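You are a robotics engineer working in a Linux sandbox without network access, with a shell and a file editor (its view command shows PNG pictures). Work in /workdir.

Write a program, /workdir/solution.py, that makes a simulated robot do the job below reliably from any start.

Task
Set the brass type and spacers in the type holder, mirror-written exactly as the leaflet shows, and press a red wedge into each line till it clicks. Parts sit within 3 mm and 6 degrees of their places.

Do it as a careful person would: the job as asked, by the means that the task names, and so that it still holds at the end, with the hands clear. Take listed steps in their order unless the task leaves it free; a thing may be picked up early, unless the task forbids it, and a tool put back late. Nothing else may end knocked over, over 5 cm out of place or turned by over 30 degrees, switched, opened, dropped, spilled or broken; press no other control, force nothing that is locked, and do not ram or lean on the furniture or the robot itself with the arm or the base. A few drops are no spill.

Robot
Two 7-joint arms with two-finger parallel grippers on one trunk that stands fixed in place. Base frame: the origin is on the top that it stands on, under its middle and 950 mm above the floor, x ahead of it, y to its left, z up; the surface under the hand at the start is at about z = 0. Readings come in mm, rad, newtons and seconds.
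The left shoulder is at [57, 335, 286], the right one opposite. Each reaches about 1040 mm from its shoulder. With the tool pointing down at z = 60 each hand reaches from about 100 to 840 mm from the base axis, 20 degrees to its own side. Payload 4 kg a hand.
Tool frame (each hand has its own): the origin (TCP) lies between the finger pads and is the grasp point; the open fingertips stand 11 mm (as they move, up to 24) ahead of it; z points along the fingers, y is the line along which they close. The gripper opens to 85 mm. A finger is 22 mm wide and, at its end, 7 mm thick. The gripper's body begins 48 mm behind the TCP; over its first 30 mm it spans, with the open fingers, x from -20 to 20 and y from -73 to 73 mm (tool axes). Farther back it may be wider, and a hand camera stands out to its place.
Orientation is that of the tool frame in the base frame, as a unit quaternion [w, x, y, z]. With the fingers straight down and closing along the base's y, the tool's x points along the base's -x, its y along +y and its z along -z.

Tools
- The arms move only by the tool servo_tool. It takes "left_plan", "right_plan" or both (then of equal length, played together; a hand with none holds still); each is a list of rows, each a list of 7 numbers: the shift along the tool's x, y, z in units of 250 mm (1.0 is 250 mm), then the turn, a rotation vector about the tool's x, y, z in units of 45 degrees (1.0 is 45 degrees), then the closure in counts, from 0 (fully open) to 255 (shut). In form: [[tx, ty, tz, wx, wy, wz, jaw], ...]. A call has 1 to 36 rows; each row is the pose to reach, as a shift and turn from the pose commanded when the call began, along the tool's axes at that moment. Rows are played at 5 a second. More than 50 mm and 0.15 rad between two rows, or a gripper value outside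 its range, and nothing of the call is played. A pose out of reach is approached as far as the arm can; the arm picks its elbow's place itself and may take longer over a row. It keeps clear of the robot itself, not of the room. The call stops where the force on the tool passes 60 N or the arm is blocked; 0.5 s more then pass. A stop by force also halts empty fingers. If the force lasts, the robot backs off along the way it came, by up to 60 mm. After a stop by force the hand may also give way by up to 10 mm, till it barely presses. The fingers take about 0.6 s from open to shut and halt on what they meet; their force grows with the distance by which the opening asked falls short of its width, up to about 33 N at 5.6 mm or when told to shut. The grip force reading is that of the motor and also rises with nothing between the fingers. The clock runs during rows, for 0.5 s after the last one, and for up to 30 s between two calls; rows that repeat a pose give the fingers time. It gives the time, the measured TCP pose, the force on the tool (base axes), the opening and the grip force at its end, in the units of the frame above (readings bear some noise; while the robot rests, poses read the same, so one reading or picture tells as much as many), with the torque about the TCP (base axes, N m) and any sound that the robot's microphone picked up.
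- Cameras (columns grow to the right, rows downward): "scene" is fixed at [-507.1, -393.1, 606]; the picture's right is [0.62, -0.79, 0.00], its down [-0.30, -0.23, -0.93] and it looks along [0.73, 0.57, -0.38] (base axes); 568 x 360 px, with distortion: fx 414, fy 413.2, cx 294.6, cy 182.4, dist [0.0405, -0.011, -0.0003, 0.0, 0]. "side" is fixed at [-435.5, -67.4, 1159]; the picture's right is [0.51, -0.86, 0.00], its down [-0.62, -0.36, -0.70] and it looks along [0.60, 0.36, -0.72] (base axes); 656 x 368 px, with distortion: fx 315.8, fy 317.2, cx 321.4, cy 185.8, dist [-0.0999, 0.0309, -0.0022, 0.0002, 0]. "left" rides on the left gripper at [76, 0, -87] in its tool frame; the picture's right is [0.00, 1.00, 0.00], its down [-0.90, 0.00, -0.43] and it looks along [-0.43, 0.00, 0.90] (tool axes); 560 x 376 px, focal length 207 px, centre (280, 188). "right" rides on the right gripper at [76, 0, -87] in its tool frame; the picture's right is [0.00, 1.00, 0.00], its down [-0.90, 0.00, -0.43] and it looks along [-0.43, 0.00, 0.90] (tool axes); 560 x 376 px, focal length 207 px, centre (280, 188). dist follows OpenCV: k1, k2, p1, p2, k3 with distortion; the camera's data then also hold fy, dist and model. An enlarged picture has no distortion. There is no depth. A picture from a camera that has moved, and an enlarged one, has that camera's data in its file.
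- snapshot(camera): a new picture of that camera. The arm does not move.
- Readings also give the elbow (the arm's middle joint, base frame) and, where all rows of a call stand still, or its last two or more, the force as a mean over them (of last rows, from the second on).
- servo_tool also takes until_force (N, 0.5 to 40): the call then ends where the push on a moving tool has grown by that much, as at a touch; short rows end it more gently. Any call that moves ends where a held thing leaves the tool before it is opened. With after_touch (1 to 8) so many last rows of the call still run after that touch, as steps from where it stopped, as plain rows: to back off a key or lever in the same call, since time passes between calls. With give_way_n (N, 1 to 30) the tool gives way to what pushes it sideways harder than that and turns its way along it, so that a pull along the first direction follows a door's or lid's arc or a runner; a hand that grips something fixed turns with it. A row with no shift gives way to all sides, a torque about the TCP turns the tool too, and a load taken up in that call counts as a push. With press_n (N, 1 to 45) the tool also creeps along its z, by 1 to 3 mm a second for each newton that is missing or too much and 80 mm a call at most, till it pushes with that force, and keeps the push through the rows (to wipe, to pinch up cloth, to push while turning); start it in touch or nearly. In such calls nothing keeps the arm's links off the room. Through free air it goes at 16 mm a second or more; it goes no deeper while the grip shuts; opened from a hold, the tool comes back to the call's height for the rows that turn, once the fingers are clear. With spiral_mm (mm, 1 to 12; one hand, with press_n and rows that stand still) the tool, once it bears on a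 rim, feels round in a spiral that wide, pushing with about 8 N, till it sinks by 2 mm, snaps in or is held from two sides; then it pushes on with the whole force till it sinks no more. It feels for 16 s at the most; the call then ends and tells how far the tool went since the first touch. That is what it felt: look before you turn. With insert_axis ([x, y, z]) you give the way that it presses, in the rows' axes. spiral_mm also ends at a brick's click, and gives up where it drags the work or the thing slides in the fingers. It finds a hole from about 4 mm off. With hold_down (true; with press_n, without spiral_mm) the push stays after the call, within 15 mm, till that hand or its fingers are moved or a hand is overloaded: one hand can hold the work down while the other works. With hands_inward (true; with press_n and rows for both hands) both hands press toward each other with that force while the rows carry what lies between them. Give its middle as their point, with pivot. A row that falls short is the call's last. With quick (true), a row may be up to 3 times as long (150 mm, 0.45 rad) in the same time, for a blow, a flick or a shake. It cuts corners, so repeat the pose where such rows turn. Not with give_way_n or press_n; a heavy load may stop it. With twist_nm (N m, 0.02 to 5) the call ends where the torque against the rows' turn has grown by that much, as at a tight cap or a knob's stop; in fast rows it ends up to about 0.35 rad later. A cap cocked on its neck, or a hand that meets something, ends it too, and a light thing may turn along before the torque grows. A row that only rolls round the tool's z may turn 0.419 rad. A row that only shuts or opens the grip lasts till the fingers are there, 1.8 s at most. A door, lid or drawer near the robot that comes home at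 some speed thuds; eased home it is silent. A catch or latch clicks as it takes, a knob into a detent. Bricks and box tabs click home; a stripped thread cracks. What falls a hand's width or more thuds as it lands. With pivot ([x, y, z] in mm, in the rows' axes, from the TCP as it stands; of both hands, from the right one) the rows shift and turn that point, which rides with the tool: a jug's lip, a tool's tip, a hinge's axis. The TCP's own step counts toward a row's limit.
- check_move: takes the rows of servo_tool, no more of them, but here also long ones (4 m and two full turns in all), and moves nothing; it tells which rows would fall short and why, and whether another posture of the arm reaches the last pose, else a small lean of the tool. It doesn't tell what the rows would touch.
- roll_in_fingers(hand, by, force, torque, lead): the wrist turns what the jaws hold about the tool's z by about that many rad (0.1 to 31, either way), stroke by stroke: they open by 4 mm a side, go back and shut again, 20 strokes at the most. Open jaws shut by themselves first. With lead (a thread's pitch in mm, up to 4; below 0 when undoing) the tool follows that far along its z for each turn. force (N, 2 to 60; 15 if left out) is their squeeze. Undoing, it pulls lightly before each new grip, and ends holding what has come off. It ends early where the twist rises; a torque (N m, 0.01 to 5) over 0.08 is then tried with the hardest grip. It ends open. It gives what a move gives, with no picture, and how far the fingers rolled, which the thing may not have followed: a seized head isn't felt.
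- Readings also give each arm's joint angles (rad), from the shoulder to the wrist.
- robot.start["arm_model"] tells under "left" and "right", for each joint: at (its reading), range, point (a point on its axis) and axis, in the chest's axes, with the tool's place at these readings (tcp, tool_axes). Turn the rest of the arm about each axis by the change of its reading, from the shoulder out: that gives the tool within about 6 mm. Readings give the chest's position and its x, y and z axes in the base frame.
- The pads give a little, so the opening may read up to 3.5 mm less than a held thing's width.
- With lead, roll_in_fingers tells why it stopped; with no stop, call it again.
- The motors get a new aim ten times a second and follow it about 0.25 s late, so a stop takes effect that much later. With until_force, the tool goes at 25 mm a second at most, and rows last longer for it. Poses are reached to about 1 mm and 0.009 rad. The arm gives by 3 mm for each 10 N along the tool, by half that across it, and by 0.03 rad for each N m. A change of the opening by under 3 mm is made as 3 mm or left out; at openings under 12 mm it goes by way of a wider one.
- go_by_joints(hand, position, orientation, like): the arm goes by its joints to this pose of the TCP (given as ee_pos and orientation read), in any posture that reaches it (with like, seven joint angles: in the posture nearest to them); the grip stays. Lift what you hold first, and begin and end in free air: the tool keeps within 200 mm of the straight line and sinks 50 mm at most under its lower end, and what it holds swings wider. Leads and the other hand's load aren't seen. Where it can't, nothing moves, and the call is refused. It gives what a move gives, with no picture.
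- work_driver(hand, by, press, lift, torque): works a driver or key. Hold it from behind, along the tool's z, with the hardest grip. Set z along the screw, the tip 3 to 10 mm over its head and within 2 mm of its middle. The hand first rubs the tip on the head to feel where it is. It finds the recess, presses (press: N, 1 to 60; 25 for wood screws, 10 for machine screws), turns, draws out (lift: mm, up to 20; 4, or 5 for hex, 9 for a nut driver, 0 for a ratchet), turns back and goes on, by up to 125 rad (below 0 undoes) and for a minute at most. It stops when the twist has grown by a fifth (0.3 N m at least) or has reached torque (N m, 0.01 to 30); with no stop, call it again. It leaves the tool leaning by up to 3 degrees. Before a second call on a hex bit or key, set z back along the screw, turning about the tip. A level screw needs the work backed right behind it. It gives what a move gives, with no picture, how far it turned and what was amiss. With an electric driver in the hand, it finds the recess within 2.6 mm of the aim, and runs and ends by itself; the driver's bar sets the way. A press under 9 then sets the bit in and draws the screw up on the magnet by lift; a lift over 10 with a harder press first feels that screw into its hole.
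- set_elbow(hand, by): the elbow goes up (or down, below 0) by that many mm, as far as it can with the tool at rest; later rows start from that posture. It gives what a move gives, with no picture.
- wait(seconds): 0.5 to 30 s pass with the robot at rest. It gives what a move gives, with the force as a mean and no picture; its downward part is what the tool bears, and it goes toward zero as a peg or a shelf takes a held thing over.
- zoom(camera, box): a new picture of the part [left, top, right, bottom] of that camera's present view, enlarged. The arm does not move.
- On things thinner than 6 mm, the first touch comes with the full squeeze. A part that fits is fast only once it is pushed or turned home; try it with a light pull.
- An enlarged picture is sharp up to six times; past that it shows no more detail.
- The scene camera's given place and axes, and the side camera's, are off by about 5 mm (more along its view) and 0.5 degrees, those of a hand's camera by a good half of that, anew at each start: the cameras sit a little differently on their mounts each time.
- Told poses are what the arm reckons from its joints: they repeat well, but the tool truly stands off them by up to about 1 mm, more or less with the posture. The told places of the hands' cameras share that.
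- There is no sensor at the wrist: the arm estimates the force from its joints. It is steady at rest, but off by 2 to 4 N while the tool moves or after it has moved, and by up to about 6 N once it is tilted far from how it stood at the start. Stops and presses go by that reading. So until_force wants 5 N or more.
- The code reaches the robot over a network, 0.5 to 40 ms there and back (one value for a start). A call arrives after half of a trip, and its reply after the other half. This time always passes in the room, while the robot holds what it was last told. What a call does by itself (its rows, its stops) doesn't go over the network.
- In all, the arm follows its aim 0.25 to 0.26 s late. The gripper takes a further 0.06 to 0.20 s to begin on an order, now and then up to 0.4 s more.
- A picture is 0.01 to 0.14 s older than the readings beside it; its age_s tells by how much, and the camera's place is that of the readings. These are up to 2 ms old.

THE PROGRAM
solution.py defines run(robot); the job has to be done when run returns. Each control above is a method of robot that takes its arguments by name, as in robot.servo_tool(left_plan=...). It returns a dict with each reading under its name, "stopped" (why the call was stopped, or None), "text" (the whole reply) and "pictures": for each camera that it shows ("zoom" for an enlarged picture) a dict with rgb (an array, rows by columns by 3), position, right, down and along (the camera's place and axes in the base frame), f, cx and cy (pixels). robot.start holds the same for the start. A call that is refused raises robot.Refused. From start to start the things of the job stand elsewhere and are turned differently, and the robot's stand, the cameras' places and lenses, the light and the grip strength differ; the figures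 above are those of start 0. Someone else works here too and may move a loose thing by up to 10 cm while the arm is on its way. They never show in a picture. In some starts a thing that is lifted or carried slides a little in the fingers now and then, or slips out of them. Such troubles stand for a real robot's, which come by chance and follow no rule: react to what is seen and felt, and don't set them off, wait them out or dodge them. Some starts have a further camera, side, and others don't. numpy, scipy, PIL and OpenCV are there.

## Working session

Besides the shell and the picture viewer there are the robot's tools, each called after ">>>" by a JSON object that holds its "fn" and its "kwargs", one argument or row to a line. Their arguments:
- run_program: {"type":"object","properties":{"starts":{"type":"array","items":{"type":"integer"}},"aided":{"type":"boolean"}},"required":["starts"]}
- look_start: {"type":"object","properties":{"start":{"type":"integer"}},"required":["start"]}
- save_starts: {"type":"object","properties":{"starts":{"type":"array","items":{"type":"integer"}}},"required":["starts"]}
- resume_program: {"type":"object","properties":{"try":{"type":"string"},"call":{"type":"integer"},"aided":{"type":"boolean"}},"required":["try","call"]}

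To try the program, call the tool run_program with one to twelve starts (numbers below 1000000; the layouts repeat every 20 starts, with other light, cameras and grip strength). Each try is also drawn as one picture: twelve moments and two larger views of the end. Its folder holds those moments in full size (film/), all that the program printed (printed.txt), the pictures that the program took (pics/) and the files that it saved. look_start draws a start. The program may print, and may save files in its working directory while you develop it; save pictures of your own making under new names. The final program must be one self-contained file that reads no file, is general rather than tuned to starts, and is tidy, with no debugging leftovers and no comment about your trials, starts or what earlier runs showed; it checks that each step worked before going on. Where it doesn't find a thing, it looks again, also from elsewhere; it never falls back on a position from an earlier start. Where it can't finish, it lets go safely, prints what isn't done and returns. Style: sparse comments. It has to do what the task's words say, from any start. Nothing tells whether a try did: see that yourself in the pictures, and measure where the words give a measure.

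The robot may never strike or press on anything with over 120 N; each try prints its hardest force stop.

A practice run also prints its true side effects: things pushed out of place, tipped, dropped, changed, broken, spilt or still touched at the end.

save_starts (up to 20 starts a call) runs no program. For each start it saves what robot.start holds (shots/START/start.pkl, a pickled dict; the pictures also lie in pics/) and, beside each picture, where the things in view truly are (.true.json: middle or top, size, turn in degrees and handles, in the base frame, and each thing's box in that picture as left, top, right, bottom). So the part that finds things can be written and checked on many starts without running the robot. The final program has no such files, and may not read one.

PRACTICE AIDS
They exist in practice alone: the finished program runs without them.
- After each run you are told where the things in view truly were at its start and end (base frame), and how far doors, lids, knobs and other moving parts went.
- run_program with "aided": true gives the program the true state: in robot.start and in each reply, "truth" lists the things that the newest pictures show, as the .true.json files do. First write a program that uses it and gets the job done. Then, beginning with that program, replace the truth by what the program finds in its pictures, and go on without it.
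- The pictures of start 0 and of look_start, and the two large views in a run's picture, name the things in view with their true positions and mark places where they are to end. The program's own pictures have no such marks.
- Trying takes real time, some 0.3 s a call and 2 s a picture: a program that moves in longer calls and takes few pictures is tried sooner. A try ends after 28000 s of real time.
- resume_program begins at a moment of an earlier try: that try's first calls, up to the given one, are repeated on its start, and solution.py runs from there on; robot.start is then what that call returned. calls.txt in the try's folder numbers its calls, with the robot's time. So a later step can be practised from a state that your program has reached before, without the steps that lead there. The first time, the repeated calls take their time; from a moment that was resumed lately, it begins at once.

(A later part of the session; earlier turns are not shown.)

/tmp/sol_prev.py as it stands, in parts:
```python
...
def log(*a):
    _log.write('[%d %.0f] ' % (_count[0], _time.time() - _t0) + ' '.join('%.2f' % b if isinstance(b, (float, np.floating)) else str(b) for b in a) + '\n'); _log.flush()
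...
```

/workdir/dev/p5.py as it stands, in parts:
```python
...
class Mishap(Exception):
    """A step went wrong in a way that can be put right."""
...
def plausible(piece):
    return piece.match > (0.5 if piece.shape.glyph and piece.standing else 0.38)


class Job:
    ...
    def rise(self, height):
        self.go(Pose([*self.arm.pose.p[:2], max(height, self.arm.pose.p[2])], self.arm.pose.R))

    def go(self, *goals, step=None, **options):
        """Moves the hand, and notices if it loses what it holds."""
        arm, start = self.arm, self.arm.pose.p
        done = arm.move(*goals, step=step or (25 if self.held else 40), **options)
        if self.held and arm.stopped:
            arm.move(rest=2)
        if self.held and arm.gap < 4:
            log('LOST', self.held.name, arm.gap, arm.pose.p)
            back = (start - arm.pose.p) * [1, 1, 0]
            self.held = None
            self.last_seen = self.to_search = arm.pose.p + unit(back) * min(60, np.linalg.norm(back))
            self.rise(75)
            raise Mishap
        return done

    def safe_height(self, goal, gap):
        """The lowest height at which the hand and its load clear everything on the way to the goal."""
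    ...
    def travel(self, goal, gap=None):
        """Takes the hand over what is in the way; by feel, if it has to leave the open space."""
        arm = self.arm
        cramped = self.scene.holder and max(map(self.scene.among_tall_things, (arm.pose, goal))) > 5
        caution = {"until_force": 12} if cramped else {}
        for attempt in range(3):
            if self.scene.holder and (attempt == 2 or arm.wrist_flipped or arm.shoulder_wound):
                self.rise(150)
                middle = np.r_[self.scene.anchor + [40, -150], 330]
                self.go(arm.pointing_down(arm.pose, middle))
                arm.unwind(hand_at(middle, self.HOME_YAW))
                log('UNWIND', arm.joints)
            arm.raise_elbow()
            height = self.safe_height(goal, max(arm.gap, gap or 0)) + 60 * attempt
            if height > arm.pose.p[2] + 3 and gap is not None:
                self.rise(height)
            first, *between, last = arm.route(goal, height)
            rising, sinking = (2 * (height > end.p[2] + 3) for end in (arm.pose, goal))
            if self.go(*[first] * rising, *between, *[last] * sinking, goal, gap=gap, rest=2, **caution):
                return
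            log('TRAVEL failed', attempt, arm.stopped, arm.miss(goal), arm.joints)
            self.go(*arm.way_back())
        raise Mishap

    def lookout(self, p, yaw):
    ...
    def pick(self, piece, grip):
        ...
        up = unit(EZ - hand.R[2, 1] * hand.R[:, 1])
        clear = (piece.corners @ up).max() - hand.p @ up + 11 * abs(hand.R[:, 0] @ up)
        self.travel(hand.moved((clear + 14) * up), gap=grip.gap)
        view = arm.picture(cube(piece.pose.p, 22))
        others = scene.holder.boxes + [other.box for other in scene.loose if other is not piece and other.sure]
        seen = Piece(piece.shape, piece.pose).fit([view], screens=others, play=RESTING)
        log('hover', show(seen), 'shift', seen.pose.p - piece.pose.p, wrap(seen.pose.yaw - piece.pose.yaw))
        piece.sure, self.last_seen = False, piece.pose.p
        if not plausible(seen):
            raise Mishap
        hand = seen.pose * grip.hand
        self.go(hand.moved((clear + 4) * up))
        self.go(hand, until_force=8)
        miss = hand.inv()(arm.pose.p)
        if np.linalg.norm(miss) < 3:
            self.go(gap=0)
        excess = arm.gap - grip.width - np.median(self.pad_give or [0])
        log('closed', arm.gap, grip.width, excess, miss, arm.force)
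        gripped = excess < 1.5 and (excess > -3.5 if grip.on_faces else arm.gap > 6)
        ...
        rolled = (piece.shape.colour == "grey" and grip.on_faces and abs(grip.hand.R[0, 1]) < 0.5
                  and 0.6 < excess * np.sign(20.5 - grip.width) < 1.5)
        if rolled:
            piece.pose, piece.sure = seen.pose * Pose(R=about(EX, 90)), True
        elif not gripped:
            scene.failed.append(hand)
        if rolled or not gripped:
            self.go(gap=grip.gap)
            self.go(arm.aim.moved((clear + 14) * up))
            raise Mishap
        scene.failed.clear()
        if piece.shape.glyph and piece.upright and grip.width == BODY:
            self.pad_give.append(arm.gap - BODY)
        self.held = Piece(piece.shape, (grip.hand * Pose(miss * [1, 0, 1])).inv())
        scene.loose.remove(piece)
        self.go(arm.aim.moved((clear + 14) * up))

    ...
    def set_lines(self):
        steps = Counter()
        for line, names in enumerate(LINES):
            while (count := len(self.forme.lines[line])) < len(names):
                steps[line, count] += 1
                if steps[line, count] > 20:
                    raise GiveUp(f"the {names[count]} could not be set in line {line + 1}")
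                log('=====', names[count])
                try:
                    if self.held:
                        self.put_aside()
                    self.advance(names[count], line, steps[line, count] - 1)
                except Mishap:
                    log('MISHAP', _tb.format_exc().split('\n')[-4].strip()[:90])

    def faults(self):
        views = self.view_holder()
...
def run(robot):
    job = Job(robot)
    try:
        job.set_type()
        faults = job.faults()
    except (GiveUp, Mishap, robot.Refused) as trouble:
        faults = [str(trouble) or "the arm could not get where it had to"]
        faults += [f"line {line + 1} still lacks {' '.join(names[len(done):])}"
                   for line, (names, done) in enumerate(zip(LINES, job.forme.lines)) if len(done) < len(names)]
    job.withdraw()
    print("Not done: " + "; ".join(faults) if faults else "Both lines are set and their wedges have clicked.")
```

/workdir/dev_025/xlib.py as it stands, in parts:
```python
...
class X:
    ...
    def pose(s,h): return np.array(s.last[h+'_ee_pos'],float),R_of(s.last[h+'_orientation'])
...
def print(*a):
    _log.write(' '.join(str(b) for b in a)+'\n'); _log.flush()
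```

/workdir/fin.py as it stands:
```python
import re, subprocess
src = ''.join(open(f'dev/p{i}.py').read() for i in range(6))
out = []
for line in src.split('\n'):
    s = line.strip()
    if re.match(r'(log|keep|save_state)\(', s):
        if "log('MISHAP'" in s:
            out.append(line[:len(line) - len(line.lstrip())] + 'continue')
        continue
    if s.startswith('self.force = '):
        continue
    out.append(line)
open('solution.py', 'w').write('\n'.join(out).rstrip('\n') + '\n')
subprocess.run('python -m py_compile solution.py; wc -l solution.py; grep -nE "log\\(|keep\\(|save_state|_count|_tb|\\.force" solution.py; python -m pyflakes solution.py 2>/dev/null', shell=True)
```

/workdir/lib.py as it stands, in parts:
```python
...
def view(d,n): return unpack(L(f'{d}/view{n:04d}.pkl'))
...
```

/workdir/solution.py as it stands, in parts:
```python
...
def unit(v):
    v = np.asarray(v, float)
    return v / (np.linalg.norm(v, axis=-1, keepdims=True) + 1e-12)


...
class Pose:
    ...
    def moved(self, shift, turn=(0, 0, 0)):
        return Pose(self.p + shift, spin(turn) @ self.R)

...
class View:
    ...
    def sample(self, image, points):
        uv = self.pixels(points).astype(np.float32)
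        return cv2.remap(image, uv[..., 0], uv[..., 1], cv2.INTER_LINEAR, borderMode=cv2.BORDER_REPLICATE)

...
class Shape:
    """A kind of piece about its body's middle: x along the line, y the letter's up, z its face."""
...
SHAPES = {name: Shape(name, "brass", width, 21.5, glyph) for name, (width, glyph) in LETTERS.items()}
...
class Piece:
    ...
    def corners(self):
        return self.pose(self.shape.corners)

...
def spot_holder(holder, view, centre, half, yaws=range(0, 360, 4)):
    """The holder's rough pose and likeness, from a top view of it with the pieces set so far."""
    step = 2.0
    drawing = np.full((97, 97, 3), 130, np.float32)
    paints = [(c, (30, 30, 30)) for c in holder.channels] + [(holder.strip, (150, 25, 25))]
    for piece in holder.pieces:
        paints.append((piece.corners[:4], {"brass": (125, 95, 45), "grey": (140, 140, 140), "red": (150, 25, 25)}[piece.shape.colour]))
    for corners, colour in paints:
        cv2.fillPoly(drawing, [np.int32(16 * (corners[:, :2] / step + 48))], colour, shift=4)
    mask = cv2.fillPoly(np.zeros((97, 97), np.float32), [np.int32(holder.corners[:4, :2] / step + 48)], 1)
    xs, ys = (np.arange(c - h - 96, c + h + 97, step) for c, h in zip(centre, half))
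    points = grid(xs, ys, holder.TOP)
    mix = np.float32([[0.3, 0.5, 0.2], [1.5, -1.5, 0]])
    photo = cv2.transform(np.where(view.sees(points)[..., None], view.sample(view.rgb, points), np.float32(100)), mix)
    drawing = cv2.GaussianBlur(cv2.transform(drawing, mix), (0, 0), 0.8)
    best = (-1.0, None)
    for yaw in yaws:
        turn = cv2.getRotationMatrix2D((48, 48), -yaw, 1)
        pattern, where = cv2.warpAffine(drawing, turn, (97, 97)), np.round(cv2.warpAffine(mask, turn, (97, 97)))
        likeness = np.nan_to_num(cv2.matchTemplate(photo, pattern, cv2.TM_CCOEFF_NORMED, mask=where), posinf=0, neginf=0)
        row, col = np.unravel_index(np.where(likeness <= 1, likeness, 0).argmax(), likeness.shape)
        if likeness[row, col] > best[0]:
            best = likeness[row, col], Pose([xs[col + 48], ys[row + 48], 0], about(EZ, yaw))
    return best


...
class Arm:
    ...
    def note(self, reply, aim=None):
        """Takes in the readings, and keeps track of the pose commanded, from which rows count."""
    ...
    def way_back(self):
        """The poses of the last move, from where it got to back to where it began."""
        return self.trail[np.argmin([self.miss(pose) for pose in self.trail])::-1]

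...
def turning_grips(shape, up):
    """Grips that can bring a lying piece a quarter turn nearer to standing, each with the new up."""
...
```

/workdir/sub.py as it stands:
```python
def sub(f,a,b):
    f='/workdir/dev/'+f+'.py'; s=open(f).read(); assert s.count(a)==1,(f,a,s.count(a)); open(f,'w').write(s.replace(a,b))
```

```bash
cd /workdir; python - <<'E'
from sub import sub
sub('p5','''            back = (start - arm.pose.p) * [1, 1, 0]
            self.held = None
''','''            back, lost = (start - arm.pose.p) * [1, 1, 0], self.held
            self.held = None
''')
sub('p5','''            self.rise(75)
            raise Mishap
''','''            self.rise(75)
            raise Mishap(f"the {lost.name} slipped out of the fingers")
''')
sub('p5','''            self.go(*arm.way_back())
        raise Mishap
''','''            self.go(*arm.way_back())
        raise Mishap("the arm could not get where it had to")
''')
sub('p5','''        if not plausible(seen):
            raise Mishap
''','''        if not plausible(seen):
            raise Mishap(f"the {piece.name} is not where it was seen")
''')
sub('p5','''            self.go(arm.aim.moved((clear + 14) * up))
            raise Mishap
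''','''            self.go(arm.aim.moved((clear + 14) * up))
            raise Mishap(f"the {piece.name} was not gripped as planned")
''')
sub('p5','''                return
        raise Mishap

    def insert''','''                return
        raise Mishap(f"the {self.held.name} could not be lined up with its place")

    def insert''')
sub('p5','''            self.to_search = arm.pose.p
            raise Mishap
''','''            self.to_search = arm.pose.p
            raise Mishap(f"the {shape.name} did not go down into the channel")
''')
sub('p5','''                except Mishap:
                    log('MISHAP', _tb.format_exc().split('\\n')[-4].strip()[:90])
''','''                except (Mishap, self.robot.Refused) as mishap:
                    print(f"Trying again: {mishap}.")
                    log('MISHAP', mishap)
''')
sub('p5','''    except (GiveUp, Mishap, robot.Refused) as trouble:
        faults = [str(trouble) or "the arm could not get where it had to"]
''','''    except Exception as trouble:
        log(_tb.format_exc())
        faults = [str(trouble)]
''')
s=open('fin.py').read()
s=s.replace('''        if "log('MISHAP'" in s:
            out.append(line[:len(line) - len(line.lstrip())] + 'continue')
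''','')
open('fin.py','w').write(s)
E
grep -n "raise Mishap" dev/p5.py; python fin.py; awk 'length>130 {print FNR": "$0}' solution.py; head -5 runs/025_start68/calls.txt; sed -n 215,217p runs/025_start68/calls.txt | cut -c1-200; ls runs/025_start68/pics | tail -4;  ls runs/025_start68/pics | wc -l
```

```text
58:            raise Mishap(f"the {lost.name} slipped out of the fingers")
96:        raise Mishap("the arm could not get where it had to")
337:            raise Mishap(f"the {piece.name} is not where it was seen")
357:            raise Mishap(f"the {piece.name} was not gripped as planned")
426:        raise Mishap(f"the {self.held.name} could not be lined up with its place")
447:            raise Mishap(f"the {shape.name} did not go down into the channel")
1795 solution.py
354:             red = view.sample(view.rgb, np.vstack([self.pose.p + 5 * unit(view.pose.p - self.pose.p), points[seen]])[None])[0, :, 0]
597: BLANKS = [Shape("blank", "red", 12, 21.3), SHAPES["thin"], SHAPES["wide"], *(Shape("blank", "brass", w, 21.5) for w in (9, 14, 18))]
807:         paints.append((piece.corners[:4], {"brass": (125, 95, 45), "grey": (140, 140, 140), "red": (150, 25, 25)}[piece.shape.colour]))
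1000:             self.note(self.robot.go_by_joints(hand=self.side, position=tcp.p.tolist(), orientation=[w, x, y, z], like=like.tolist()))
1208:                 options += [(25 + grip.cost + 50 * (up[2] < 0), pose, grip, tuple(new_up)) for grip, new_up in turning_grips(shape, up)]
1 1.1 s servo_tool
2 2.3 s servo_tool
3 6.4 s servo_tool
4 10.1 s servo_tool
5 10.2 s zoom
215 321.4 s servo_tool
216 322.5 s servo_tool
217 323.3 s servo_tool
689_zoom.json
689_zoom.png
691_zoom.json
691_zoom.png
384
```

```bash
cd /workdir; python - <<'E'
from sub import sub
sub('p1','''            red = view.sample(view.rgb, np.vstack([self.pose.p + 5 * unit(view.pose.p - self.pose.p), points[seen]])[None])[0, :, 0]
''','''            body = self.pose.p + 5 * unit(view.pose.p - self.pose.p)
            red = view.sample(view.rgb, np.vstack([body, points[seen]])[None])[0, :, 0]
''')
sub('p2','''BLANKS = [Shape("blank", "red", 12, 21.3), SHAPES["thin"], SHAPES["wide"], *(Shape("blank", "brass", w, 21.5) for w in (9, 14, 18))]''',
'''BLANKS = [Shape("blank", "red", 12, 21.3), SHAPES["thin"], SHAPES["wide"],
          *(Shape("blank", "brass", width, 21.5) for width in (9, 14, 18))]''')
sub('p3','''    for piece in holder.pieces:
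        paints.append((piece.corners[:4], {"brass": (125, 95, 45), "grey": (140, 140, 140), "red": (150, 25, 25)}[piece.shape.colour]))
''','''    tints = {"brass": (125, 95, 45), "grey": (140, 140, 140), "red": (150, 25, 25)}
    paints += [(piece.corners[:4], tints[piece.shape.colour]) for piece in holder.pieces]
''')
sub('p3','''            self.note(self.robot.go_by_joints(hand=self.side, position=tcp.p.tolist(), orientation=[w, x, y, z], like=like.tolist()))''',
'''            self.note(self.robot.go_by_joints(hand=self.side, position=tcp.p.tolist(), orientation=[w, x, y, z],
                                              like=like.tolist()))''')
sub('p4','''                options += [(25 + grip.cost + 50 * (up[2] < 0), pose, grip, tuple(new_up)) for grip, new_up in turning_grips(shape, up)]''',
'''                options += [(25 + grip.cost + 50 * (up[2] < 0), pose, grip, tuple(new_up))
                            for grip, new_up in turning_grips(shape, up)]''')
E
python fin.py; awk 'length>130' solution.py | wc -l; python -c "
import solution as s; print(len(s.BLANKS))"; rm -rf dev_026; cp -r dev dev_026; cp solution.py final_026.py; md5sum solution.py
```

```text
1799 solution.py
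0
6
a143e83e23c549d44979cf4c138f80c3  solution.py
```

>>> {"fn": "run_program", "kwargs": {
  "starts": [75,76,78,79,82,84]
}}

```text
start 75: the program ran to its end; ended at 849 s after 585 calls; force stops 0; side effects: none; picture: runs/026_start75/film.png
truly, at the start (base frame, mm): type holder middle [350.0, 190.0, 13.0], turned -90.0 degrees; brass letter u middle [351.0, -45.0, 21.0], turned -90.0 degrees; brass letter r middle [398.0, -165.0, 21.0], turned -90.0 degrees; brass letter b middle [452.0, 29.0, 21.0], turned -45.0 degrees; brass letter a middle [393.0, 28.0, 21.0], turned 169.0 degrees; brass letter n middle [398.0, -5.0, 21.0], turned -90.0 degrees; brass letter i middle [400.0, 74.0, 12.0], turned 136.0 degrees; brass letter s middle [263.0, 12.0, 15.0], turned 73.0 degrees; brass letter m middle [295.0, -159.0, 21.0], turned 107.0 degrees; brass letter o middle [398.0, -45.0, 21.0], turned -90.0 degrees; wide spacer middle [351.0, -165.0, 19.0], turned -90.0 degrees; brass letter t middle [250.0, -56.0, 11.0], turned 62.0 degrees; brass letter o middle [398.0, -85.0, 21.0], turned -90.0 degrees; brass letter m middle [309.0, -5.0, 21.0], turned -87.0 degrees; brass letter o middle [398.0, -125.0, 21.0], turned -90.0 degrees; thin spacer middle [355.0, 44.0, 19.0], turned 119.0 degrees
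truly, at the end (base frame, mm): type holder middle [350.0, 190.0, 13.0], turned -90.0 degrees; brass letter u middle [374.0, 118.0, 28.0], turned -90.0 degrees; brass letter r middle [374.0, 134.0, 28.0], turned -90.0 degrees; brass letter b middle [374.0, 151.0, 28.0], turned -90.0 degrees; brass letter a middle [374.0, 169.0, 28.0], turned -90.0 degrees; brass letter n middle [374.0, 185.0, 28.0], turned -90.0 degrees; brass letter i middle [374.0, 197.0, 28.0], turned 90.0 degrees; brass letter s middle [374.0, 210.0, 28.0], turned -90.0 degrees; brass letter m middle [326.0, 179.0, 28.0], turned -90.0 degrees; brass letter o middle [326.0, 198.0, 28.0], turned -90.0 degrees; wide spacer middle [326.0, 243.0, 26.0], turned -90.0 degrees; brass letter t middle [326.0, 144.0, 28.0], turned -90.0 degrees; brass letter o middle [326.0, 160.0, 28.0], turned -90.0 degrees; brass letter m middle [374.0, 227.0, 28.0], turned -90.0 degrees; brass letter o middle [374.0, 246.0, 28.0], turned -90.0 degrees; thin spacer middle [326.0, 211.0, 26.0], turned 90.0 degrees
Both lines are set and their wedges have clicked.

start 76: the program ran to its end; ended at 631 s after 447 calls; force stops 0; side effects: none; picture: runs/026_start76/film.png
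truly, at the start (base frame, mm): type holder middle [350.0, 140.0, 13.0], turned -90.0 degrees; brass letter u middle [359.0, -112.0, 21.0], turned -87.0 degrees; brass letter r middle [414.0, -103.0, 21.0], turned -5.0 degrees; brass letter b middle [341.0, 23.0, 12.0], turned 87.0 degrees; brass letter a middle [449.0, -28.0, 21.0], turned -87.0 degrees; brass letter n middle [353.0, -79.0, 21.0], turned 178.0 degrees; brass letter i middle [367.0, -162.0, 21.0], turned -77.0 degrees; brass letter s middle [355.0, -32.0, 21.0], turned -87.0 degrees; brass letter m middle [459.0, -228.0, 21.0], turned -87.0 degrees; brass letter o middle [439.0, 34.0, 12.0], turned -58.0 degrees; wide spacer middle [312.0, -158.0, 19.0], turned 16.0 degrees; brass letter t middle [378.0, 23.0, 12.0], turned 127.0 degrees; brass letter o middle [408.0, -150.0, 21.0], turned -87.0 degrees; brass letter m middle [402.0, -30.0, 21.0], turned -87.0 degrees; brass letter o middle [410.0, -190.0, 21.0], turned -87.0 degrees; thin spacer middle [286.0, 28.0, 10.0], turned 2.0 degrees
truly, at the end (base frame, mm): type holder middle [350.0, 140.0, 13.0], turned -90.0 degrees; brass letter u middle [374.0, 68.0, 28.0], turned -90.0 degrees; brass letter r middle [374.0, 84.0, 28.0], turned -90.0 degrees; brass letter b middle [374.0, 101.0, 28.0], turned -90.0 degrees; brass letter a middle [374.0, 119.0, 28.0], turned -90.0 degrees; brass letter n middle [374.0, 135.0, 28.0], turned 90.0 degrees; brass letter i middle [374.0, 147.0, 28.0], turned -90.0 degrees; brass letter s middle [374.0, 160.0, 28.0], turned -90.0 degrees; brass letter m middle [374.0, 177.0, 28.0], turned -90.0 degrees; brass letter o middle [326.0, 148.0, 28.0], turned -90.0 degrees; wide spacer middle [326.0, 73.0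, 26.0], turned 90.0 degrees; brass letter t middle [326.0, 94.0, 28.0], turned -90.0 degrees; brass letter o middle [374.0, 196.0, 28.0], turned -90.0 degrees; brass letter m middle [326.0, 129.0, 28.0], turned -90.0 degrees; brass letter o middle [326.0, 110.0, 28.0], turned -90.0 degrees; thin spacer middle [326.0, 161.0, 26.0], turned -90.0 degrees
Both lines are set and their wedges have clicked.

start 78: the program ran to its end; ended at 872 s after 566 calls; force stops 0; side effects: none; picture: runs/026_start78/film.png
truly, at the start (base frame, mm): type holder middle [357.0, 145.0, 13.0], turned -84.0 degrees; brass letter u middle [354.0, -21.0, 21.0], turned -132.0 degrees; brass letter r middle [398.0, -215.0, 21.0], turned -90.0 degrees; brass letter b middle [309.0, -20.0, 21.0], turned -60.0 degrees; brass letter a middle [251.0, -2.0, 11.0], turned 90.0 degrees; brass letter n middle [399.0, -130.0, 21.0], turned 100.0 degrees; brass letter i middle [356.0, -167.0, 21.0], turned -121.0 degrees; brass letter s middle [406.0, -13.0, 21.0], turned 79.0 degrees; brass letter m middle [445.0, -215.0, 21.0], turned -90.0 degrees; brass letter o middle [456.0, -52.0, 21.0], turned -179.0 degrees; wide spacer middle [351.0, -215.0, 19.0], turned -90.0 degrees; brass letter t middle [350.0, 21.0, 12.0], turned 73.0 degrees; brass letter o middle [313.0, -92.0, 21.0], turned 61.0 degrees; brass letter m middle [274.0, 33.0, 12.0], turned -13.0 degrees; brass letter o middle [398.0, -175.0, 21.0], turned -90.0 degrees; thin spacer middle [309.0, -221.0, 19.0], turned -64.0 degrees
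truly, at the end (base frame, mm): type holder middle [357.0, 145.0, 13.0], turned -84.0 degrees; brass letter u middle [388.0, 76.0, 28.0], turned -84.0 degrees; brass letter r middle [387.0, 93.0, 28.0], turned -84.0 degrees; brass letter b middle [385.0, 110.0, 28.0], turned -84.0 degrees; brass letter a middle [383.0, 127.0, 28.0], turned -84.0 degrees; brass letter n middle [381.0, 143.0, 28.0], turned 96.0 degrees; brass letter i middle [380.0, 155.0, 28.0], turned 96.0 degrees; brass letter s middle [379.0, 168.0, 28.0], turned -84.0 degrees; brass letter m middle [377.0, 185.0, 28.0], turned -84.0 degrees; brass letter o middle [374.0, 204.0, 28.0], turned 96.0 degrees; wide spacer middle [327.0, 194.0, 26.0], turned -84.0 degrees; brass letter t middle [338.0, 97.0, 28.0], turned -84.0 degrees; brass letter o middle [332.0, 151.0, 28.0], turned 96.0 degrees; brass letter m middle [334.0, 132.0, 28.0], turned -84.0 degrees; brass letter o middle [336.0, 113.0, 28.0], turned -84.0 degrees; thin spacer middle [331.0, 164.0, 26.0], turned -84.0 degrees
Both lines are set and their wedges have clicked.

start 79: the program ran to its end; ended at 1060 s after 686 calls; force stops 0; side effects: none; picture: runs/026_start79/film.png
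truly, at the start (base frame, mm): type holder middle [300.0, 96.0, 13.0], turned -90.0 degrees; brass letter u middle [310.0, -112.0, 21.0], turned 18.0 degrees; brass letter r middle [365.0, -227.0, 21.0], turned -45.0 degrees; brass letter b middle [382.0, -20.0, 12.0], turned -40.0 degrees; brass letter a middle [408.0, -71.0, 21.0], turned -92.0 degrees; brass letter n middle [360.0, -110.0, 21.0], turned -92.0 degrees; brass letter i middle [404.0, -191.0, 21.0], turned -92.0 degrees; brass letter s middle [314.0, -68.0, 21.0], turned -92.0 degrees; brass letter m middle [299.0, -222.0, 21.0], turned -10.0 degrees; brass letter o middle [359.0, -150.0, 21.0], turned -92.0 degrees; wide spacer middle [267.0, -267.0, 19.0], turned 79.0 degrees; brass letter t middle [309.0, -27.0, 12.0], turned -85.0 degrees; brass letter o middle [357.0, -190.0, 21.0], turned -92.0 degrees; brass letter m middle [361.0, -70.0, 21.0], turned -92.0 degrees; brass letter o middle [216.0, -166.0, 12.0], turned -77.0 degrees; thin spacer middle [273.0, -118.0, 19.0], turned 73.0 degrees
truly, at the end (base frame, mm): type holder middle [300.0, 96.0, 13.0], turned -90.0 degrees; brass letter u middle [324.0, 23.0, 28.0], turned -90.0 degrees; brass letter r middle [324.0, 40.0, 28.0], turned -90.0 degrees; brass letter b middle [324.0, 57.0, 28.0], turned -90.0 degrees; brass letter a middle [324.0, 75.0, 28.0], turned -90.0 degrees; brass letter n middle [324.0, 91.0, 28.0], turned -90.0 degrees; brass letter i middle [324.0, 103.0, 28.0], turned -90.0 degrees; brass letter s middle [324.0, 115.0, 28.0], turned -90.0 degrees; brass letter m middle [276.0, 85.0, 28.0], turned -90.0 degrees; brass letter o middle [324.0, 152.0, 28.0], turned -90.0 degrees; wide spacer middle [275.0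, 29.0, 26.0], turned -90.0 degrees; brass letter t middle [275.0, 50.0, 28.0], turned -90.0 degrees; brass letter o middle [276.0, 104.0, 28.0], turned -90.0 degrees; brass letter m middle [324.0, 133.0, 28.0], turned -90.0 degrees; brass letter o middle [275.0, 66.0, 28.0], turned -90.0 degrees; thin spacer middle [276.0, 117.0, 26.0], turned 90.0 degrees
Trying again: the I slipped out of the fingers.
Trying again: the O slipped out of the fingers.
Trying again: the wide slipped out of the fingers.
Trying again: the O slipped out of the fingers.
Trying again: the wide slipped out of the fingers.
Both lines are set and their wedges have clicked.

start 82: the program ran to its end; ended at 808 s after 519 calls; force stops 0; side effects: none; picture: runs/026_start82/film.png
truly, at the start (base frame, mm): type holder middle [368.0, 294.0, 13.0], turned -86.0 degrees; brass letter u middle [351.0, 55.0, 21.0], turned -90.0 degrees; brass letter r middle [398.0, -65.0, 21.0], turned -90.0 degrees; brass letter b middle [446.0, 95.0, 21.0], turned -90.0 degrees; brass letter a middle [446.0, 135.0, 21.0], turned -90.0 degrees; brass letter n middle [398.0, 95.0, 21.0], turned -90.0 degrees; brass letter i middle [310.0, -17.0, 21.0], turned -4.0 degrees; brass letter s middle [402.0, 59.0, 21.0], turned 64.0 degrees; brass letter m middle [445.0, -65.0, 21.0], turned -90.0 degrees; brass letter o middle [410.0, 134.0, 21.0], turned 12.0 degrees; wide spacer middle [351.0, -65.0, 19.0], turned -90.0 degrees; brass letter t middle [307.0, 176.0, 12.0], turned -92.0 degrees; brass letter o middle [313.0, -66.0, 21.0], turned -122.0 degrees; brass letter m middle [259.0, 161.0, 10.0], turned -45.0 degrees; brass letter o middle [398.0, -25.0, 21.0], turned -90.0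 degrees; thin spacer middle [351.0, -25.0, 19.0], turned -90.0 degrees
truly, at the end (base frame, mm): type holder middle [368.0, 294.0, 13.0], turned -86.0 degrees; brass letter u middle [397.0, 223.0, 28.0], turned -86.0 degrees; brass letter r middle [396.0, 240.0, 28.0], turned -86.0 degrees; brass letter b middle [394.0, 257.0, 28.0], turned -86.0 degrees; brass letter a middle [394.0, 275.0, 28.0], turned -86.0 degrees; brass letter n middle [392.0, 291.0, 28.0], turned -86.0 degrees; brass letter i middle [391.0, 303.0, 28.0], turned -86.0 degrees; brass letter s middle [390.0, 315.0, 28.0], turned -86.0 degrees; brass letter m middle [389.0, 333.0, 28.0], turned -86.0 degrees; brass letter o middle [346.0, 262.0, 28.0], turned -86.0 degrees; wide spacer middle [340.0, 344.0, 26.0], turned -86.0 degrees; brass letter t middle [347.0, 246.0, 28.0], turned -86.0 degrees; brass letter o middle [387.0, 352.0, 28.0], turned 94.0 degrees; brass letter m middle [345.0, 281.0, 28.0], turned -86.0 degrees; brass letter o middle [343.0, 300.0, 28.0], turned -86.0 degrees; thin spacer middle [342.0, 313.0, 26.0], turned -86.0 degrees
Trying again: the O slipped out of the fingers.
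Both lines are set and their wedges have clicked.

start 84: the program ran to its end; ended at 851 s after 555 calls; force stops 0; side effects: none; picture: runs/026_start84/film.png
truly, at the start (base frame, mm): type holder middle [301.0, 95.0, 13.0], turned -86.0 degrees; brass letter u middle [300.0, -69.0, 21.0], turned 39.0 degrees; brass letter r middle [348.0, -265.0, 21.0], turned -90.0 degrees; brass letter b middle [310.0, -28.0, 12.0], turned 148.0 degrees; brass letter a middle [353.0, -140.0, 21.0], turned -137.0 degrees; brass letter n middle [348.0, -105.0, 21.0], turned -90.0 degrees; brass letter i middle [309.0, -152.0, 21.0], turned -107.0 degrees; brass letter s middle [196.0, -124.0, 11.0], turned 100.0 degrees; brass letter m middle [395.0, -265.0, 21.0], turned -90.0 degrees; brass letter o middle [206.0, -55.0, 9.0], turned 156.0 degrees; wide spacer middle [301.0, -265.0, 19.0], turned -90.0 degrees; brass letter t middle [350.0, -184.0, 21.0], turned -47.0 degrees; brass letter o middle [253.0, -25.0, 12.0], turned 90.0 degrees; brass letter m middle [349.0, -65.0, 21.0], turned -90.0 degrees; brass letter o middle [348.0, -225.0, 21.0], turned -90.0 degrees; thin spacer middle [301.0, -225.0, 19.0], turned -90.0 degrees
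truly, at the end (base frame, mm): type holder middle [301.0, 95.0, 13.0], turned -86.0 degrees; brass letter u middle [331.0, 25.0, 28.0], turned -86.0 degrees; brass letter r middle [329.0, 41.0, 28.0], turned -86.0 degrees; brass letter b middle [328.0, 58.0, 28.0], turned -86.0 degrees; brass letter a middle [327.0, 76.0, 28.0], turned -86.0 degrees; brass letter n middle [326.0, 92.0, 28.0], turned -86.0 degrees; brass letter i middle [325.0, 104.0, 28.0], turned -86.0 degrees; brass letter s middle [324.0, 116.0, 28.0], turned -86.0 degrees; brass letter m middle [322.0, 134.0, 28.0], turned -86.0 degrees; brass letter o middle [276.0, 101.0, 28.0], turned -85.0 degrees; wide spacer middle [273.0, 145.0, 26.0], turned -86.0 degrees; brass letter t middle [281.0, 47.0, 28.0], turned -86.0 degrees; brass letter o middle [279.0, 63.0, 28.0], turned 95.0 degrees; brass letter m middle [278.0, 82.0, 28.0], turned -85.0 degrees; brass letter o middle [321.0, 153.0, 28.0], turned -86.0 degrees; thin spacer middle [276.0, 114.0, 26.0], turned -85.0 degrees
Both lines are set and their wedges have clicked.
```

```bash
cd /workdir; md5sum solution.py; cat > endp.py <<'E'
import sys,glob,cv2,numpy as np
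ims=[]
for d in sys.argv[1:]:
    f=sorted(glob.glob(d+'/pics/*_zoom.png'),key=lambda f:int(f.split('/')[-1].split('_')[0]))[-1]
    I=cv2.imread(f); cv2.putText(I,d[-8:],(5,18),0,0.6,(255,255,0),2); ims.append(I)
while len(ims)%3: ims.append(ims[0]*0)
cv2.imwrite('o.png',np.vstack([np.hstack(ims[i:i+3]) for i in range(0,len(ims),3)]))
E
python endp.py runs/026*
```

```text
a143e83e23c549d44979cf4c138f80c3  solution.py
```

View /workdir/o.png

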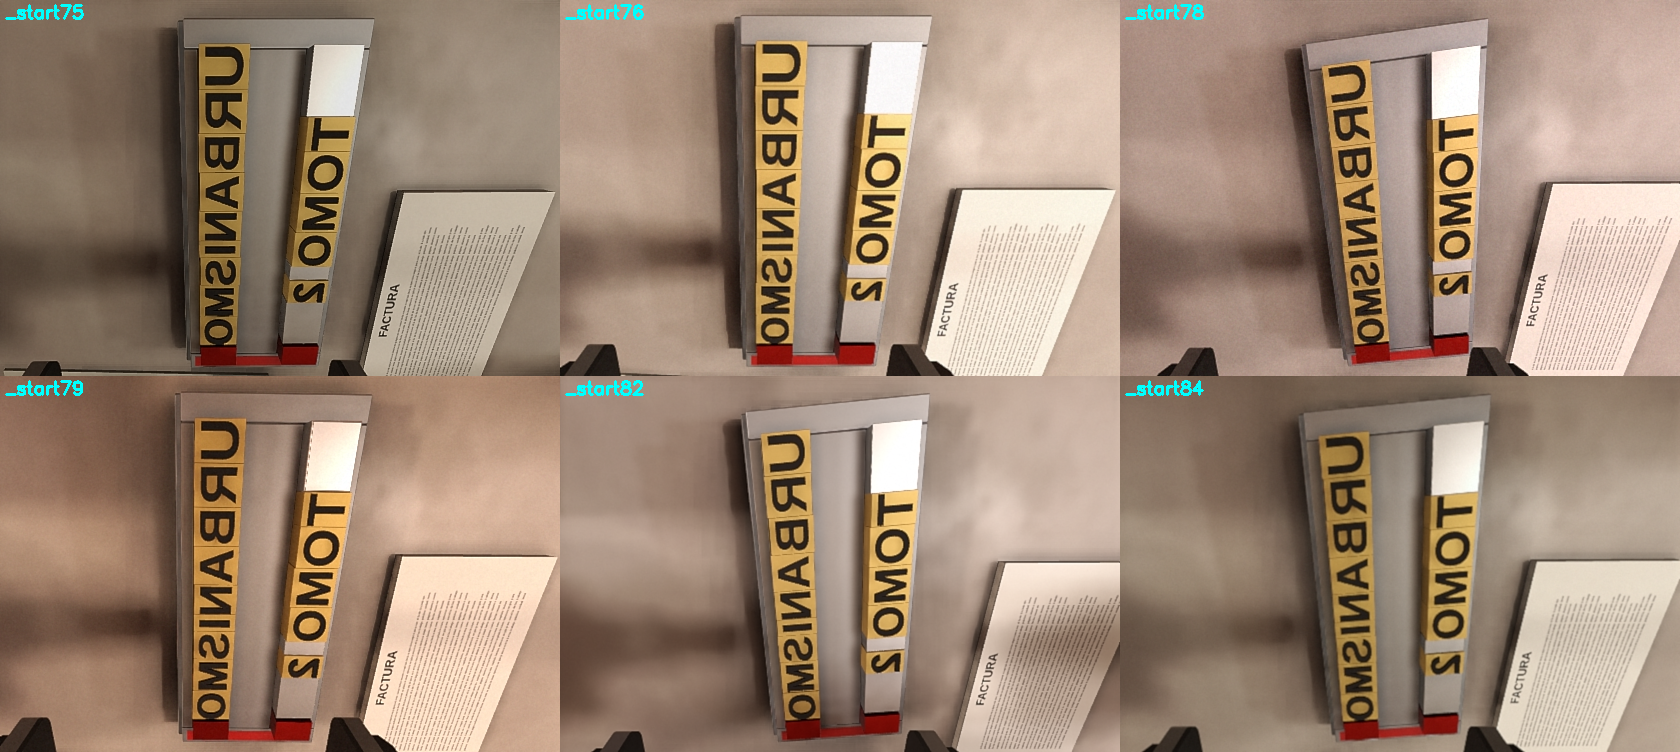

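>>> {"fn": "run_program", "kwargs": {
  "starts": [1000,2001,30003,409,5014,617]
}}

```text
start 1000: the program ran to its end; ended at 1030 s after 624 calls; force stops 0; side effects: none; picture: runs/027_start1000/film.png
truly, at the start (base frame, mm): type holder middle [319.0, 142.0, 13.0], turned -95.0 degrees; brass letter u middle [265.0, -170.0, 21.0], turned -22.0 degrees; brass letter r middle [246.0, -224.0, 21.0], turned 91.0 degrees; brass letter b middle [395.0, -55.0, 21.0], turned -90.0 degrees; brass letter a middle [201.0, -30.0, 9.0], turned -97.0 degrees; brass letter n middle [352.0, -100.0, 21.0], turned -27.0 degrees; brass letter i middle [217.0, -120.0, 12.0], turned 3.0 degrees; brass letter s middle [301.0, -15.0, 21.0], turned -90.0 degrees; brass letter m middle [208.0, -86.0, 10.0], turned -88.0 degrees; brass letter o middle [401.0, -134.0, 21.0], turned -173.0 degrees; wide spacer middle [301.0, -215.0, 19.0], turned -90.0 degrees; brass letter t middle [301.0, -55.0, 21.0], turned -90.0 degrees; brass letter o middle [348.0, -135.0, 21.0], turned -90.0 degrees; brass letter m middle [345.0, 27.0, 10.0], turned -67.0 degrees; brass letter o middle [348.0, -175.0, 21.0], turned -90.0 degrees; thin spacer middle [299.0, -167.0, 19.0], turned 11.0 degrees
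truly, at the end (base frame, mm): type holder middle [319.0, 142.0, 13.0], turned -95.0 degrees; brass letter u middle [336.0, 68.0, 28.0], turned -95.0 degrees; brass letter r middle [338.0, 85.0, 28.0], turned -95.0 degrees; brass letter b middle [339.0, 102.0, 28.0], turned -95.0 degrees; brass letter a middle [341.0, 119.0, 28.0], turned -95.0 degrees; brass letter n middle [342.0, 136.0, 28.0], turned -95.0 degrees; brass letter i middle [343.0, 148.0, 28.0], turned 85.0 degrees; brass letter s middle [345.0, 160.0, 28.0], turned -96.0 degrees; brass letter m middle [346.0, 177.0, 28.0], turned -96.0 degrees; brass letter o middle [295.0, 153.0, 28.0], turned 85.0 degrees; wide spacer middle [300.0, 197.0, 26.0], turned -95.0 degrees; brass letter t middle [291.0, 99.0, 28.0], turned -95.0 degrees; brass letter o middle [292.0, 115.0, 28.0], turned -95.0 degrees; brass letter m middle [294.0, 134.0, 28.0], turned -95.0 degrees; brass letter o middle [348.0, 196.0, 28.0], turned -96.0 degrees; thin spacer middle [297.0, 166.0, 26.0], turned -95.0 degrees
Both lines are set and their wedges have clicked.

start 2001: the program ran to its end; ended at 798 s after 554 calls; force stops 0; side effects: none; picture: runs/027_start2001/film.png
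truly, at the start (base frame, mm): type holder middle [300.0, 190.0, 13.0], turned -90.0 degrees; brass letter u middle [321.0, -132.0, 21.0], turned 94.0 degrees; brass letter r middle [364.0, -172.0, 21.0], turned -88.0 degrees; brass letter b middle [364.0, 26.0, 21.0], turned -95.0 degrees; brass letter a middle [410.0, -6.0, 21.0], turned 33.0 degrees; brass letter n middle [262.0, -21.0, 21.0], turned 77.0 degrees; brass letter i middle [409.0, -90.0, 21.0], turned -88.0 degrees; brass letter s middle [208.0, -63.0, 11.0], turned 91.0 degrees; brass letter m middle [411.0, -170.0, 21.0], turned -88.0 degrees; brass letter o middle [276.0, -134.0, 21.0], turned -172.0 degrees; wide spacer middle [318.0, -173.0, 19.0], turned -88.0 degrees; brass letter t middle [313.0, -13.0, 21.0], turned -88.0 degrees; brass letter o middle [362.0, -92.0, 21.0], turned -88.0 degrees; brass letter m middle [269.0, 73.0, 12.0], turned -10.0 degrees; brass letter o middle [371.0, -20.0, 21.0], turned -94.0 degrees; thin spacer middle [227.0, 80.0, 10.0], turned 31.0 degrees
truly, at the end (base frame, mm): type holder middle [300.0, 190.0, 13.0], turned -90.0 degrees; brass letter u middle [324.0, 118.0, 28.0], turned -90.0 degrees; brass letter r middle [324.0, 134.0, 28.0], turned -90.0 degrees; brass letter b middle [324.0, 152.0, 28.0], turned -90.0 degrees; brass letter a middle [324.0, 169.0, 28.0], turned -90.0 degrees; brass letter n middle [324.0, 185.0, 28.0], turned 90.0 degrees; brass letter i middle [324.0, 197.0, 28.0], turned -90.0 degrees; brass letter s middle [324.0, 210.0, 28.0], turned -90.0 degrees; brass letter m middle [324.0, 227.0, 28.0], turned -90.0 degrees; brass letter o middle [276.0, 160.0, 28.0], turned 90.0 degrees; wide spacer middle [276.0, 123.0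, 26.0], turned -90.0 degrees; brass letter t middle [276.0, 144.0, 28.0], turned -90.0 degrees; brass letter o middle [276.0, 198.0, 28.0], turned -90.0 degrees; brass letter m middle [276.0, 179.0, 28.0], turned -90.0 degrees; brass letter o middle [324.0, 246.0, 28.0], turned -90.0 degrees; thin spacer middle [276.0, 212.0, 26.0], turned -90.0 degrees
Both lines are set and their wedges have clicked.

start 30003: the program ran to its end; ended at 1144 s after 743 calls; force stops 0; side effects: none; picture: runs/027_start30003/film.png
truly, at the start (base frame, mm): type holder middle [358.0, 243.0, 13.0], turned -92.0 degrees; brass letter u middle [417.0, 87.0, 21.0], turned 12.0 degrees; brass letter r middle [400.0, -84.0, 21.0], turned -72.0 degrees; brass letter b middle [461.0, 39.0, 21.0], turned -93.0 degrees; brass letter a middle [463.0, 79.0, 21.0], turned -93.0 degrees; brass letter n middle [328.0, 43.0, 21.0], turned -165.0 degrees; brass letter i middle [456.0, -40.0, 21.0], turned -93.0 degrees; brass letter s middle [314.0, 7.0, 21.0], turned 62.0 degrees; brass letter m middle [451.0, -120.0, 21.0], turned -93.0 degrees; brass letter o middle [411.0, 2.0, 21.0], turned -93.0 degrees; wide spacer middle [357.0, -115.0, 19.0], turned -93.0 degrees; brass letter t middle [357.0, 1.0, 21.0], turned 89.0 degrees; brass letter o middle [409.0, -38.0, 21.0], turned -93.0 degrees; brass letter m middle [266.0, 94.0, 12.0], turned -93.0 degrees; brass letter o middle [360.0, 130.0, 11.0], turned -159.0 degrees; thin spacer middle [360.0, -75.0, 19.0], turned -93.0 degrees
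truly, at the end (base frame, mm): type holder middle [358.0, 243.0, 13.0], turned -92.0 degrees; brass letter u middle [379.0, 170.0, 28.0], turned -92.0 degrees; brass letter r middle [380.0, 186.0, 28.0], turned -92.0 degrees; brass letter b middle [380.0, 203.0, 28.0], turned -92.0 degrees; brass letter a middle [381.0, 221.0, 28.0], turned -92.0 degrees; brass letter n middle [382.0, 237.0, 28.0], turned 88.0 degrees; brass letter i middle [382.0, 249.0, 28.0], turned -92.0 degrees; brass letter s middle [383.0, 262.0, 28.0], turned -92.0 degrees; brass letter m middle [383.0, 279.0, 28.0], turned -92.0 degrees; brass letter o middle [333.0, 214.0, 28.0], turned -92.0 degrees; wide spacer middle [335.0, 296.0, 26.0], turned -92.0 degrees; brass letter t middle [332.0, 197.0, 28.0], turned -92.0 degrees; brass letter o middle [384.0, 298.0, 28.0], turned -92.0 degrees; brass letter m middle [334.0, 233.0, 28.0], turned -92.0 degrees; brass letter o middle [334.0, 252.0, 28.0], turned 88.0 degrees; thin spacer middle [334.0, 265.0, 26.0], turned -92.0 degrees
Trying again: the U slipped out of the fingers.
Trying again: the wedge slipped out of the fingers.
Trying again: the wedge is not where it was seen.
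Trying again: the wedge slipped out of the fingers.
Both lines are set and their wedges have clicked.

start 409: the program ran to its end; ended at 1165 s after 702 calls; force stops 0; side effects: order book was pushed out of place; picture: runs/027_start409/film.png
truly, at the start (base frame, mm): type holder middle [365.0, 296.0, 13.0], turned -86.0 degrees; brass letter u middle [306.0, -65.0, 21.0], turned -50.0 degrees; brass letter r middle [359.0, -17.0, 21.0], turned 95.0 degrees; brass letter b middle [446.0, 95.0, 21.0], turned -90.0 degrees; brass letter a middle [446.0, 135.0, 21.0], turned -90.0 degrees; brass letter n middle [377.0, 184.0, 8.0], turned -5.0 degrees; brass letter i middle [362.0, -53.0, 21.0], turned 103.0 degrees; brass letter s middle [352.0, 135.0, 21.0], turned -90.0 degrees; brass letter m middle [445.0, -65.0, 21.0], turned -90.0 degrees; brass letter o middle [399.0, 55.0, 21.0], turned -90.0 degrees; wide spacer middle [422.0, 171.0, 10.0], turned 177.0 degrees; brass letter t middle [352.0, 95.0, 21.0], turned -90.0 degrees; brass letter o middle [399.0, 15.0, 21.0], turned -90.0 degrees; brass letter m middle [461.0, 171.0, 12.0], turned -113.0 degrees; brass letter o middle [400.0, -65.0, 21.0], turned -19.0 degrees; thin spacer middle [312.0, -16.0, 19.0], turned -127.0 degrees
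truly, at the end (base frame, mm): type holder middle [365.0, 296.0, 13.0], turned -86.0 degrees; brass letter u middle [394.0, 225.0, 28.0], turned -86.0 degrees; brass letter r middle [392.0, 242.0, 28.0], turned -86.0 degrees; brass letter b middle [391.0, 259.0, 28.0], turned -86.0 degrees; brass letter a middle [390.0, 277.0, 28.0], turned -86.0 degrees; brass letter n middle [389.0, 293.0, 28.0], turned -86.0 degrees; brass letter i middle [388.0, 305.0, 28.0], turned -86.0 degrees; brass letter s middle [388.0, 317.0, 28.0], turned -86.0 degrees; brass letter m middle [387.0, 335.0, 28.0], turned -86.0 degrees; brass letter o middle [340.0, 303.0, 28.0], turned 94.0 degrees; wide spacer middle [337.0, 347.0, 26.0], turned 94.0 degrees; brass letter t middle [344.0, 248.0, 28.0], turned -86.0 degrees; brass letter o middle [343.0, 265.0, 28.0], turned -86.0 degrees; brass letter m middle [342.0, 284.0, 28.0], turned -86.0 degrees; brass letter o middle [385.0, 354.0, 28.0], turned -86.0 degrees; thin spacer middle [339.0, 316.0, 26.0], turned -86.0 degrees
Trying again: the N slipped out of the fingers.
Trying again: the I slipped out of the fingers.
Trying again: the wide slipped out of the fingers.
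Both lines are set and their wedges have clicked.

start 5014: the program ran to its end; ended at 675 s after 478 calls; force stops 0; side effects: none; picture: runs/027_start5014/film.png
truly, at the start (base frame, mm): type holder middle [300.0, 240.0, 13.0], turned -90.0 degrees; brass letter u middle [397.0, 131.0, 12.0], turned -55.0 degrees; brass letter r middle [353.0, -118.0, 21.0], turned -89.0 degrees; brass letter b middle [396.0, 43.0, 21.0], turned -89.0 degrees; brass letter a middle [395.0, 83.0, 21.0], turned -89.0 degrees; brass letter n middle [349.0, 42.0, 21.0], turned -89.0 degrees; brass letter i middle [398.0, -37.0, 21.0], turned -89.0 degrees; brass letter s middle [301.0, 80.0, 21.0], turned -89.0 degrees; brass letter m middle [400.0, -117.0, 21.0], turned -89.0 degrees; brass letter o middle [212.0, 92.0, 15.0], turned -82.0 degrees; wide spacer middle [258.0, -81.0, 19.0], turned 118.0 degrees; brass letter t middle [302.0, 40.0, 21.0], turned -89.0 degrees; brass letter o middle [347.0, 8.0, 21.0], turned -179.0 degrees; brass letter m middle [348.0, 82.0, 21.0], turned -89.0 degrees; brass letter o middle [352.0, -78.0, 21.0], turned -89.0 degrees; thin spacer middle [343.0, 123.0, 10.0], turned 62.0 degrees
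truly, at the end (base frame, mm): type holder middle [300.0, 240.0, 13.0], turned -90.0 degrees; brass letter u middle [324.0, 168.0, 28.0], turned -90.0 degrees; brass letter r middle [324.0, 184.0, 28.0], turned -90.0 degrees; brass letter b middle [324.0, 201.0, 28.0], turned -90.0 degrees; brass letter a middle [324.0, 219.0, 28.0], turned -90.0 degrees; brass letter n middle [324.0, 235.0, 28.0], turned -90.0 degrees; brass letter i middle [324.0, 247.0, 28.0], turned -90.0 degrees; brass letter s middle [324.0, 260.0, 28.0], turned -90.0 degrees; brass letter m middle [324.0, 277.0, 28.0], turned -90.0 degrees; brass letter o middle [276.0, 248.0, 28.0], turned 90.0 degrees; wide spacer middle [276.0, 173.0, 26.0], turned 90.0 degrees; brass letter t middle [276.0, 194.0, 28.0], turned -90.0 degrees; brass letter o middle [276.0, 210.0, 28.0], turned 90.0 degrees; brass letter m middle [276.0, 229.0, 28.0], turned -90.0 degrees; brass letter o middle [324.0, 296.0, 28.0], turned -90.0 degrees; thin spacer middle [276.0, 261.0, 26.0], turned -90.0 degrees
Both lines are set and their wedges have clicked.

start 617: the program ran to its end; ended at 678 s after 469 calls; force stops 0; side effects: none; picture: runs/027_start617/film.png
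truly, at the start (base frame, mm): type holder middle [355.0, 196.0, 13.0], turned -94.0 degrees; brass letter u middle [443.0, 70.0, 12.0], turned 1.0 degrees; brass letter r middle [398.0, -165.0, 21.0], turned -90.0 degrees; brass letter b middle [445.0, -5.0, 21.0], turned -90.0 degrees; brass letter a middle [445.0, 35.0, 21.0], turned -90.0 degrees; brass letter n middle [398.0, -5.0, 21.0], turned -90.0 degrees; brass letter i middle [445.0, -85.0, 21.0], turned -90.0 degrees; brass letter s middle [303.0, -164.0, 21.0], turned -2.0 degrees; brass letter m middle [445.0, -165.0, 21.0], turned -90.0 degrees; brass letter o middle [398.0, -45.0, 21.0], turned -90.0 degrees; wide spacer middle [351.0, -165.0, 19.0], turned -90.0 degrees; brass letter t middle [351.0, -5.0, 21.0], turned -90.0 degrees; brass letter o middle [263.0, -90.0, 16.0], turned -32.0 degrees; brass letter m middle [398.0, 35.0, 21.0], turned -90.0 degrees; brass letter o middle [397.0, -85.0, 21.0], turned -76.0 degrees; thin spacer middle [341.0, 71.0, 10.0], turned 56.0 degrees
truly, at the end (base frame, mm): type holder middle [355.0, 196.0, 13.0], turned -94.0 degrees; brass letter u middle [374.0, 122.0, 28.0], turned -94.0 degrees; brass letter r middle [375.0, 139.0, 28.0], turned -94.0 degrees; brass letter b middle [376.0, 156.0, 28.0], turned -94.0 degrees; brass letter a middle [377.0, 174.0, 28.0], turned -94.0 degrees; brass letter n middle [378.0, 190.0, 28.0], turned -94.0 degrees; brass letter i middle [379.0, 202.0, 28.0], turned -94.0 degrees; brass letter s middle [380.0, 214.0, 28.0], turned -94.0 degrees; brass letter m middle [381.0, 232.0, 28.0], turned -94.0 degrees; brass letter o middle [329.0, 168.0, 28.0], turned -94.0 degrees; wide spacer middle [326.0, 131.0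, 26.0], turned -94.0 degrees; brass letter t middle [328.0, 152.0, 28.0], turned -94.0 degrees; brass letter o middle [331.0, 206.0, 28.0], turned -94.0 degrees; brass letter m middle [330.0, 187.0, 28.0], turned -94.0 degrees; brass letter o middle [383.0, 251.0, 28.0], turned -94.0 degrees; thin spacer middle [332.0, 219.0, 26.0], turned 86.0 degrees
Trying again: the O is not where it was seen.
Both lines are set and their wedges have clicked.
```

```bash
cd /workdir; ls runs/027_start409 runs/027_start409/film; cat runs/027_start409/printed.txt | cut -c1-200; head -c 900 runs/027_start409/pics/$(ls runs/027_start409/pics | grep json | tail -1); python endp.py runs/027*
```

```text
runs/027_start409:
calls.txt
film
film.png
pics
printed.txt
solution.py

runs/027_start409/film:
00_0s.png
01_29s.png
02_67s.png
03_130s.png
04_168s.png
05_264s.png
06_351s.png
07_509s.png
08_627s.png
09_781s.png
10_1076s.png
11_1165s.png
Trying again: the N slipped out of the fingers.
Trying again: the I slipped out of the fingers.
Trying again: the wide slipped out of the fingers.
Both lines are set and their wedges have clicked.
{"position": [401.0, 238.9, 220.6], "right": [-1.0, 0.0001, 0.0031], "down": [0.0014, 0.9032, 0.4291], "along": [-0.0028, 0.4291, -0.9032], "f": 378.0, "cx": 213.1, "cy": 286.9, "age_s": 0.03}
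```

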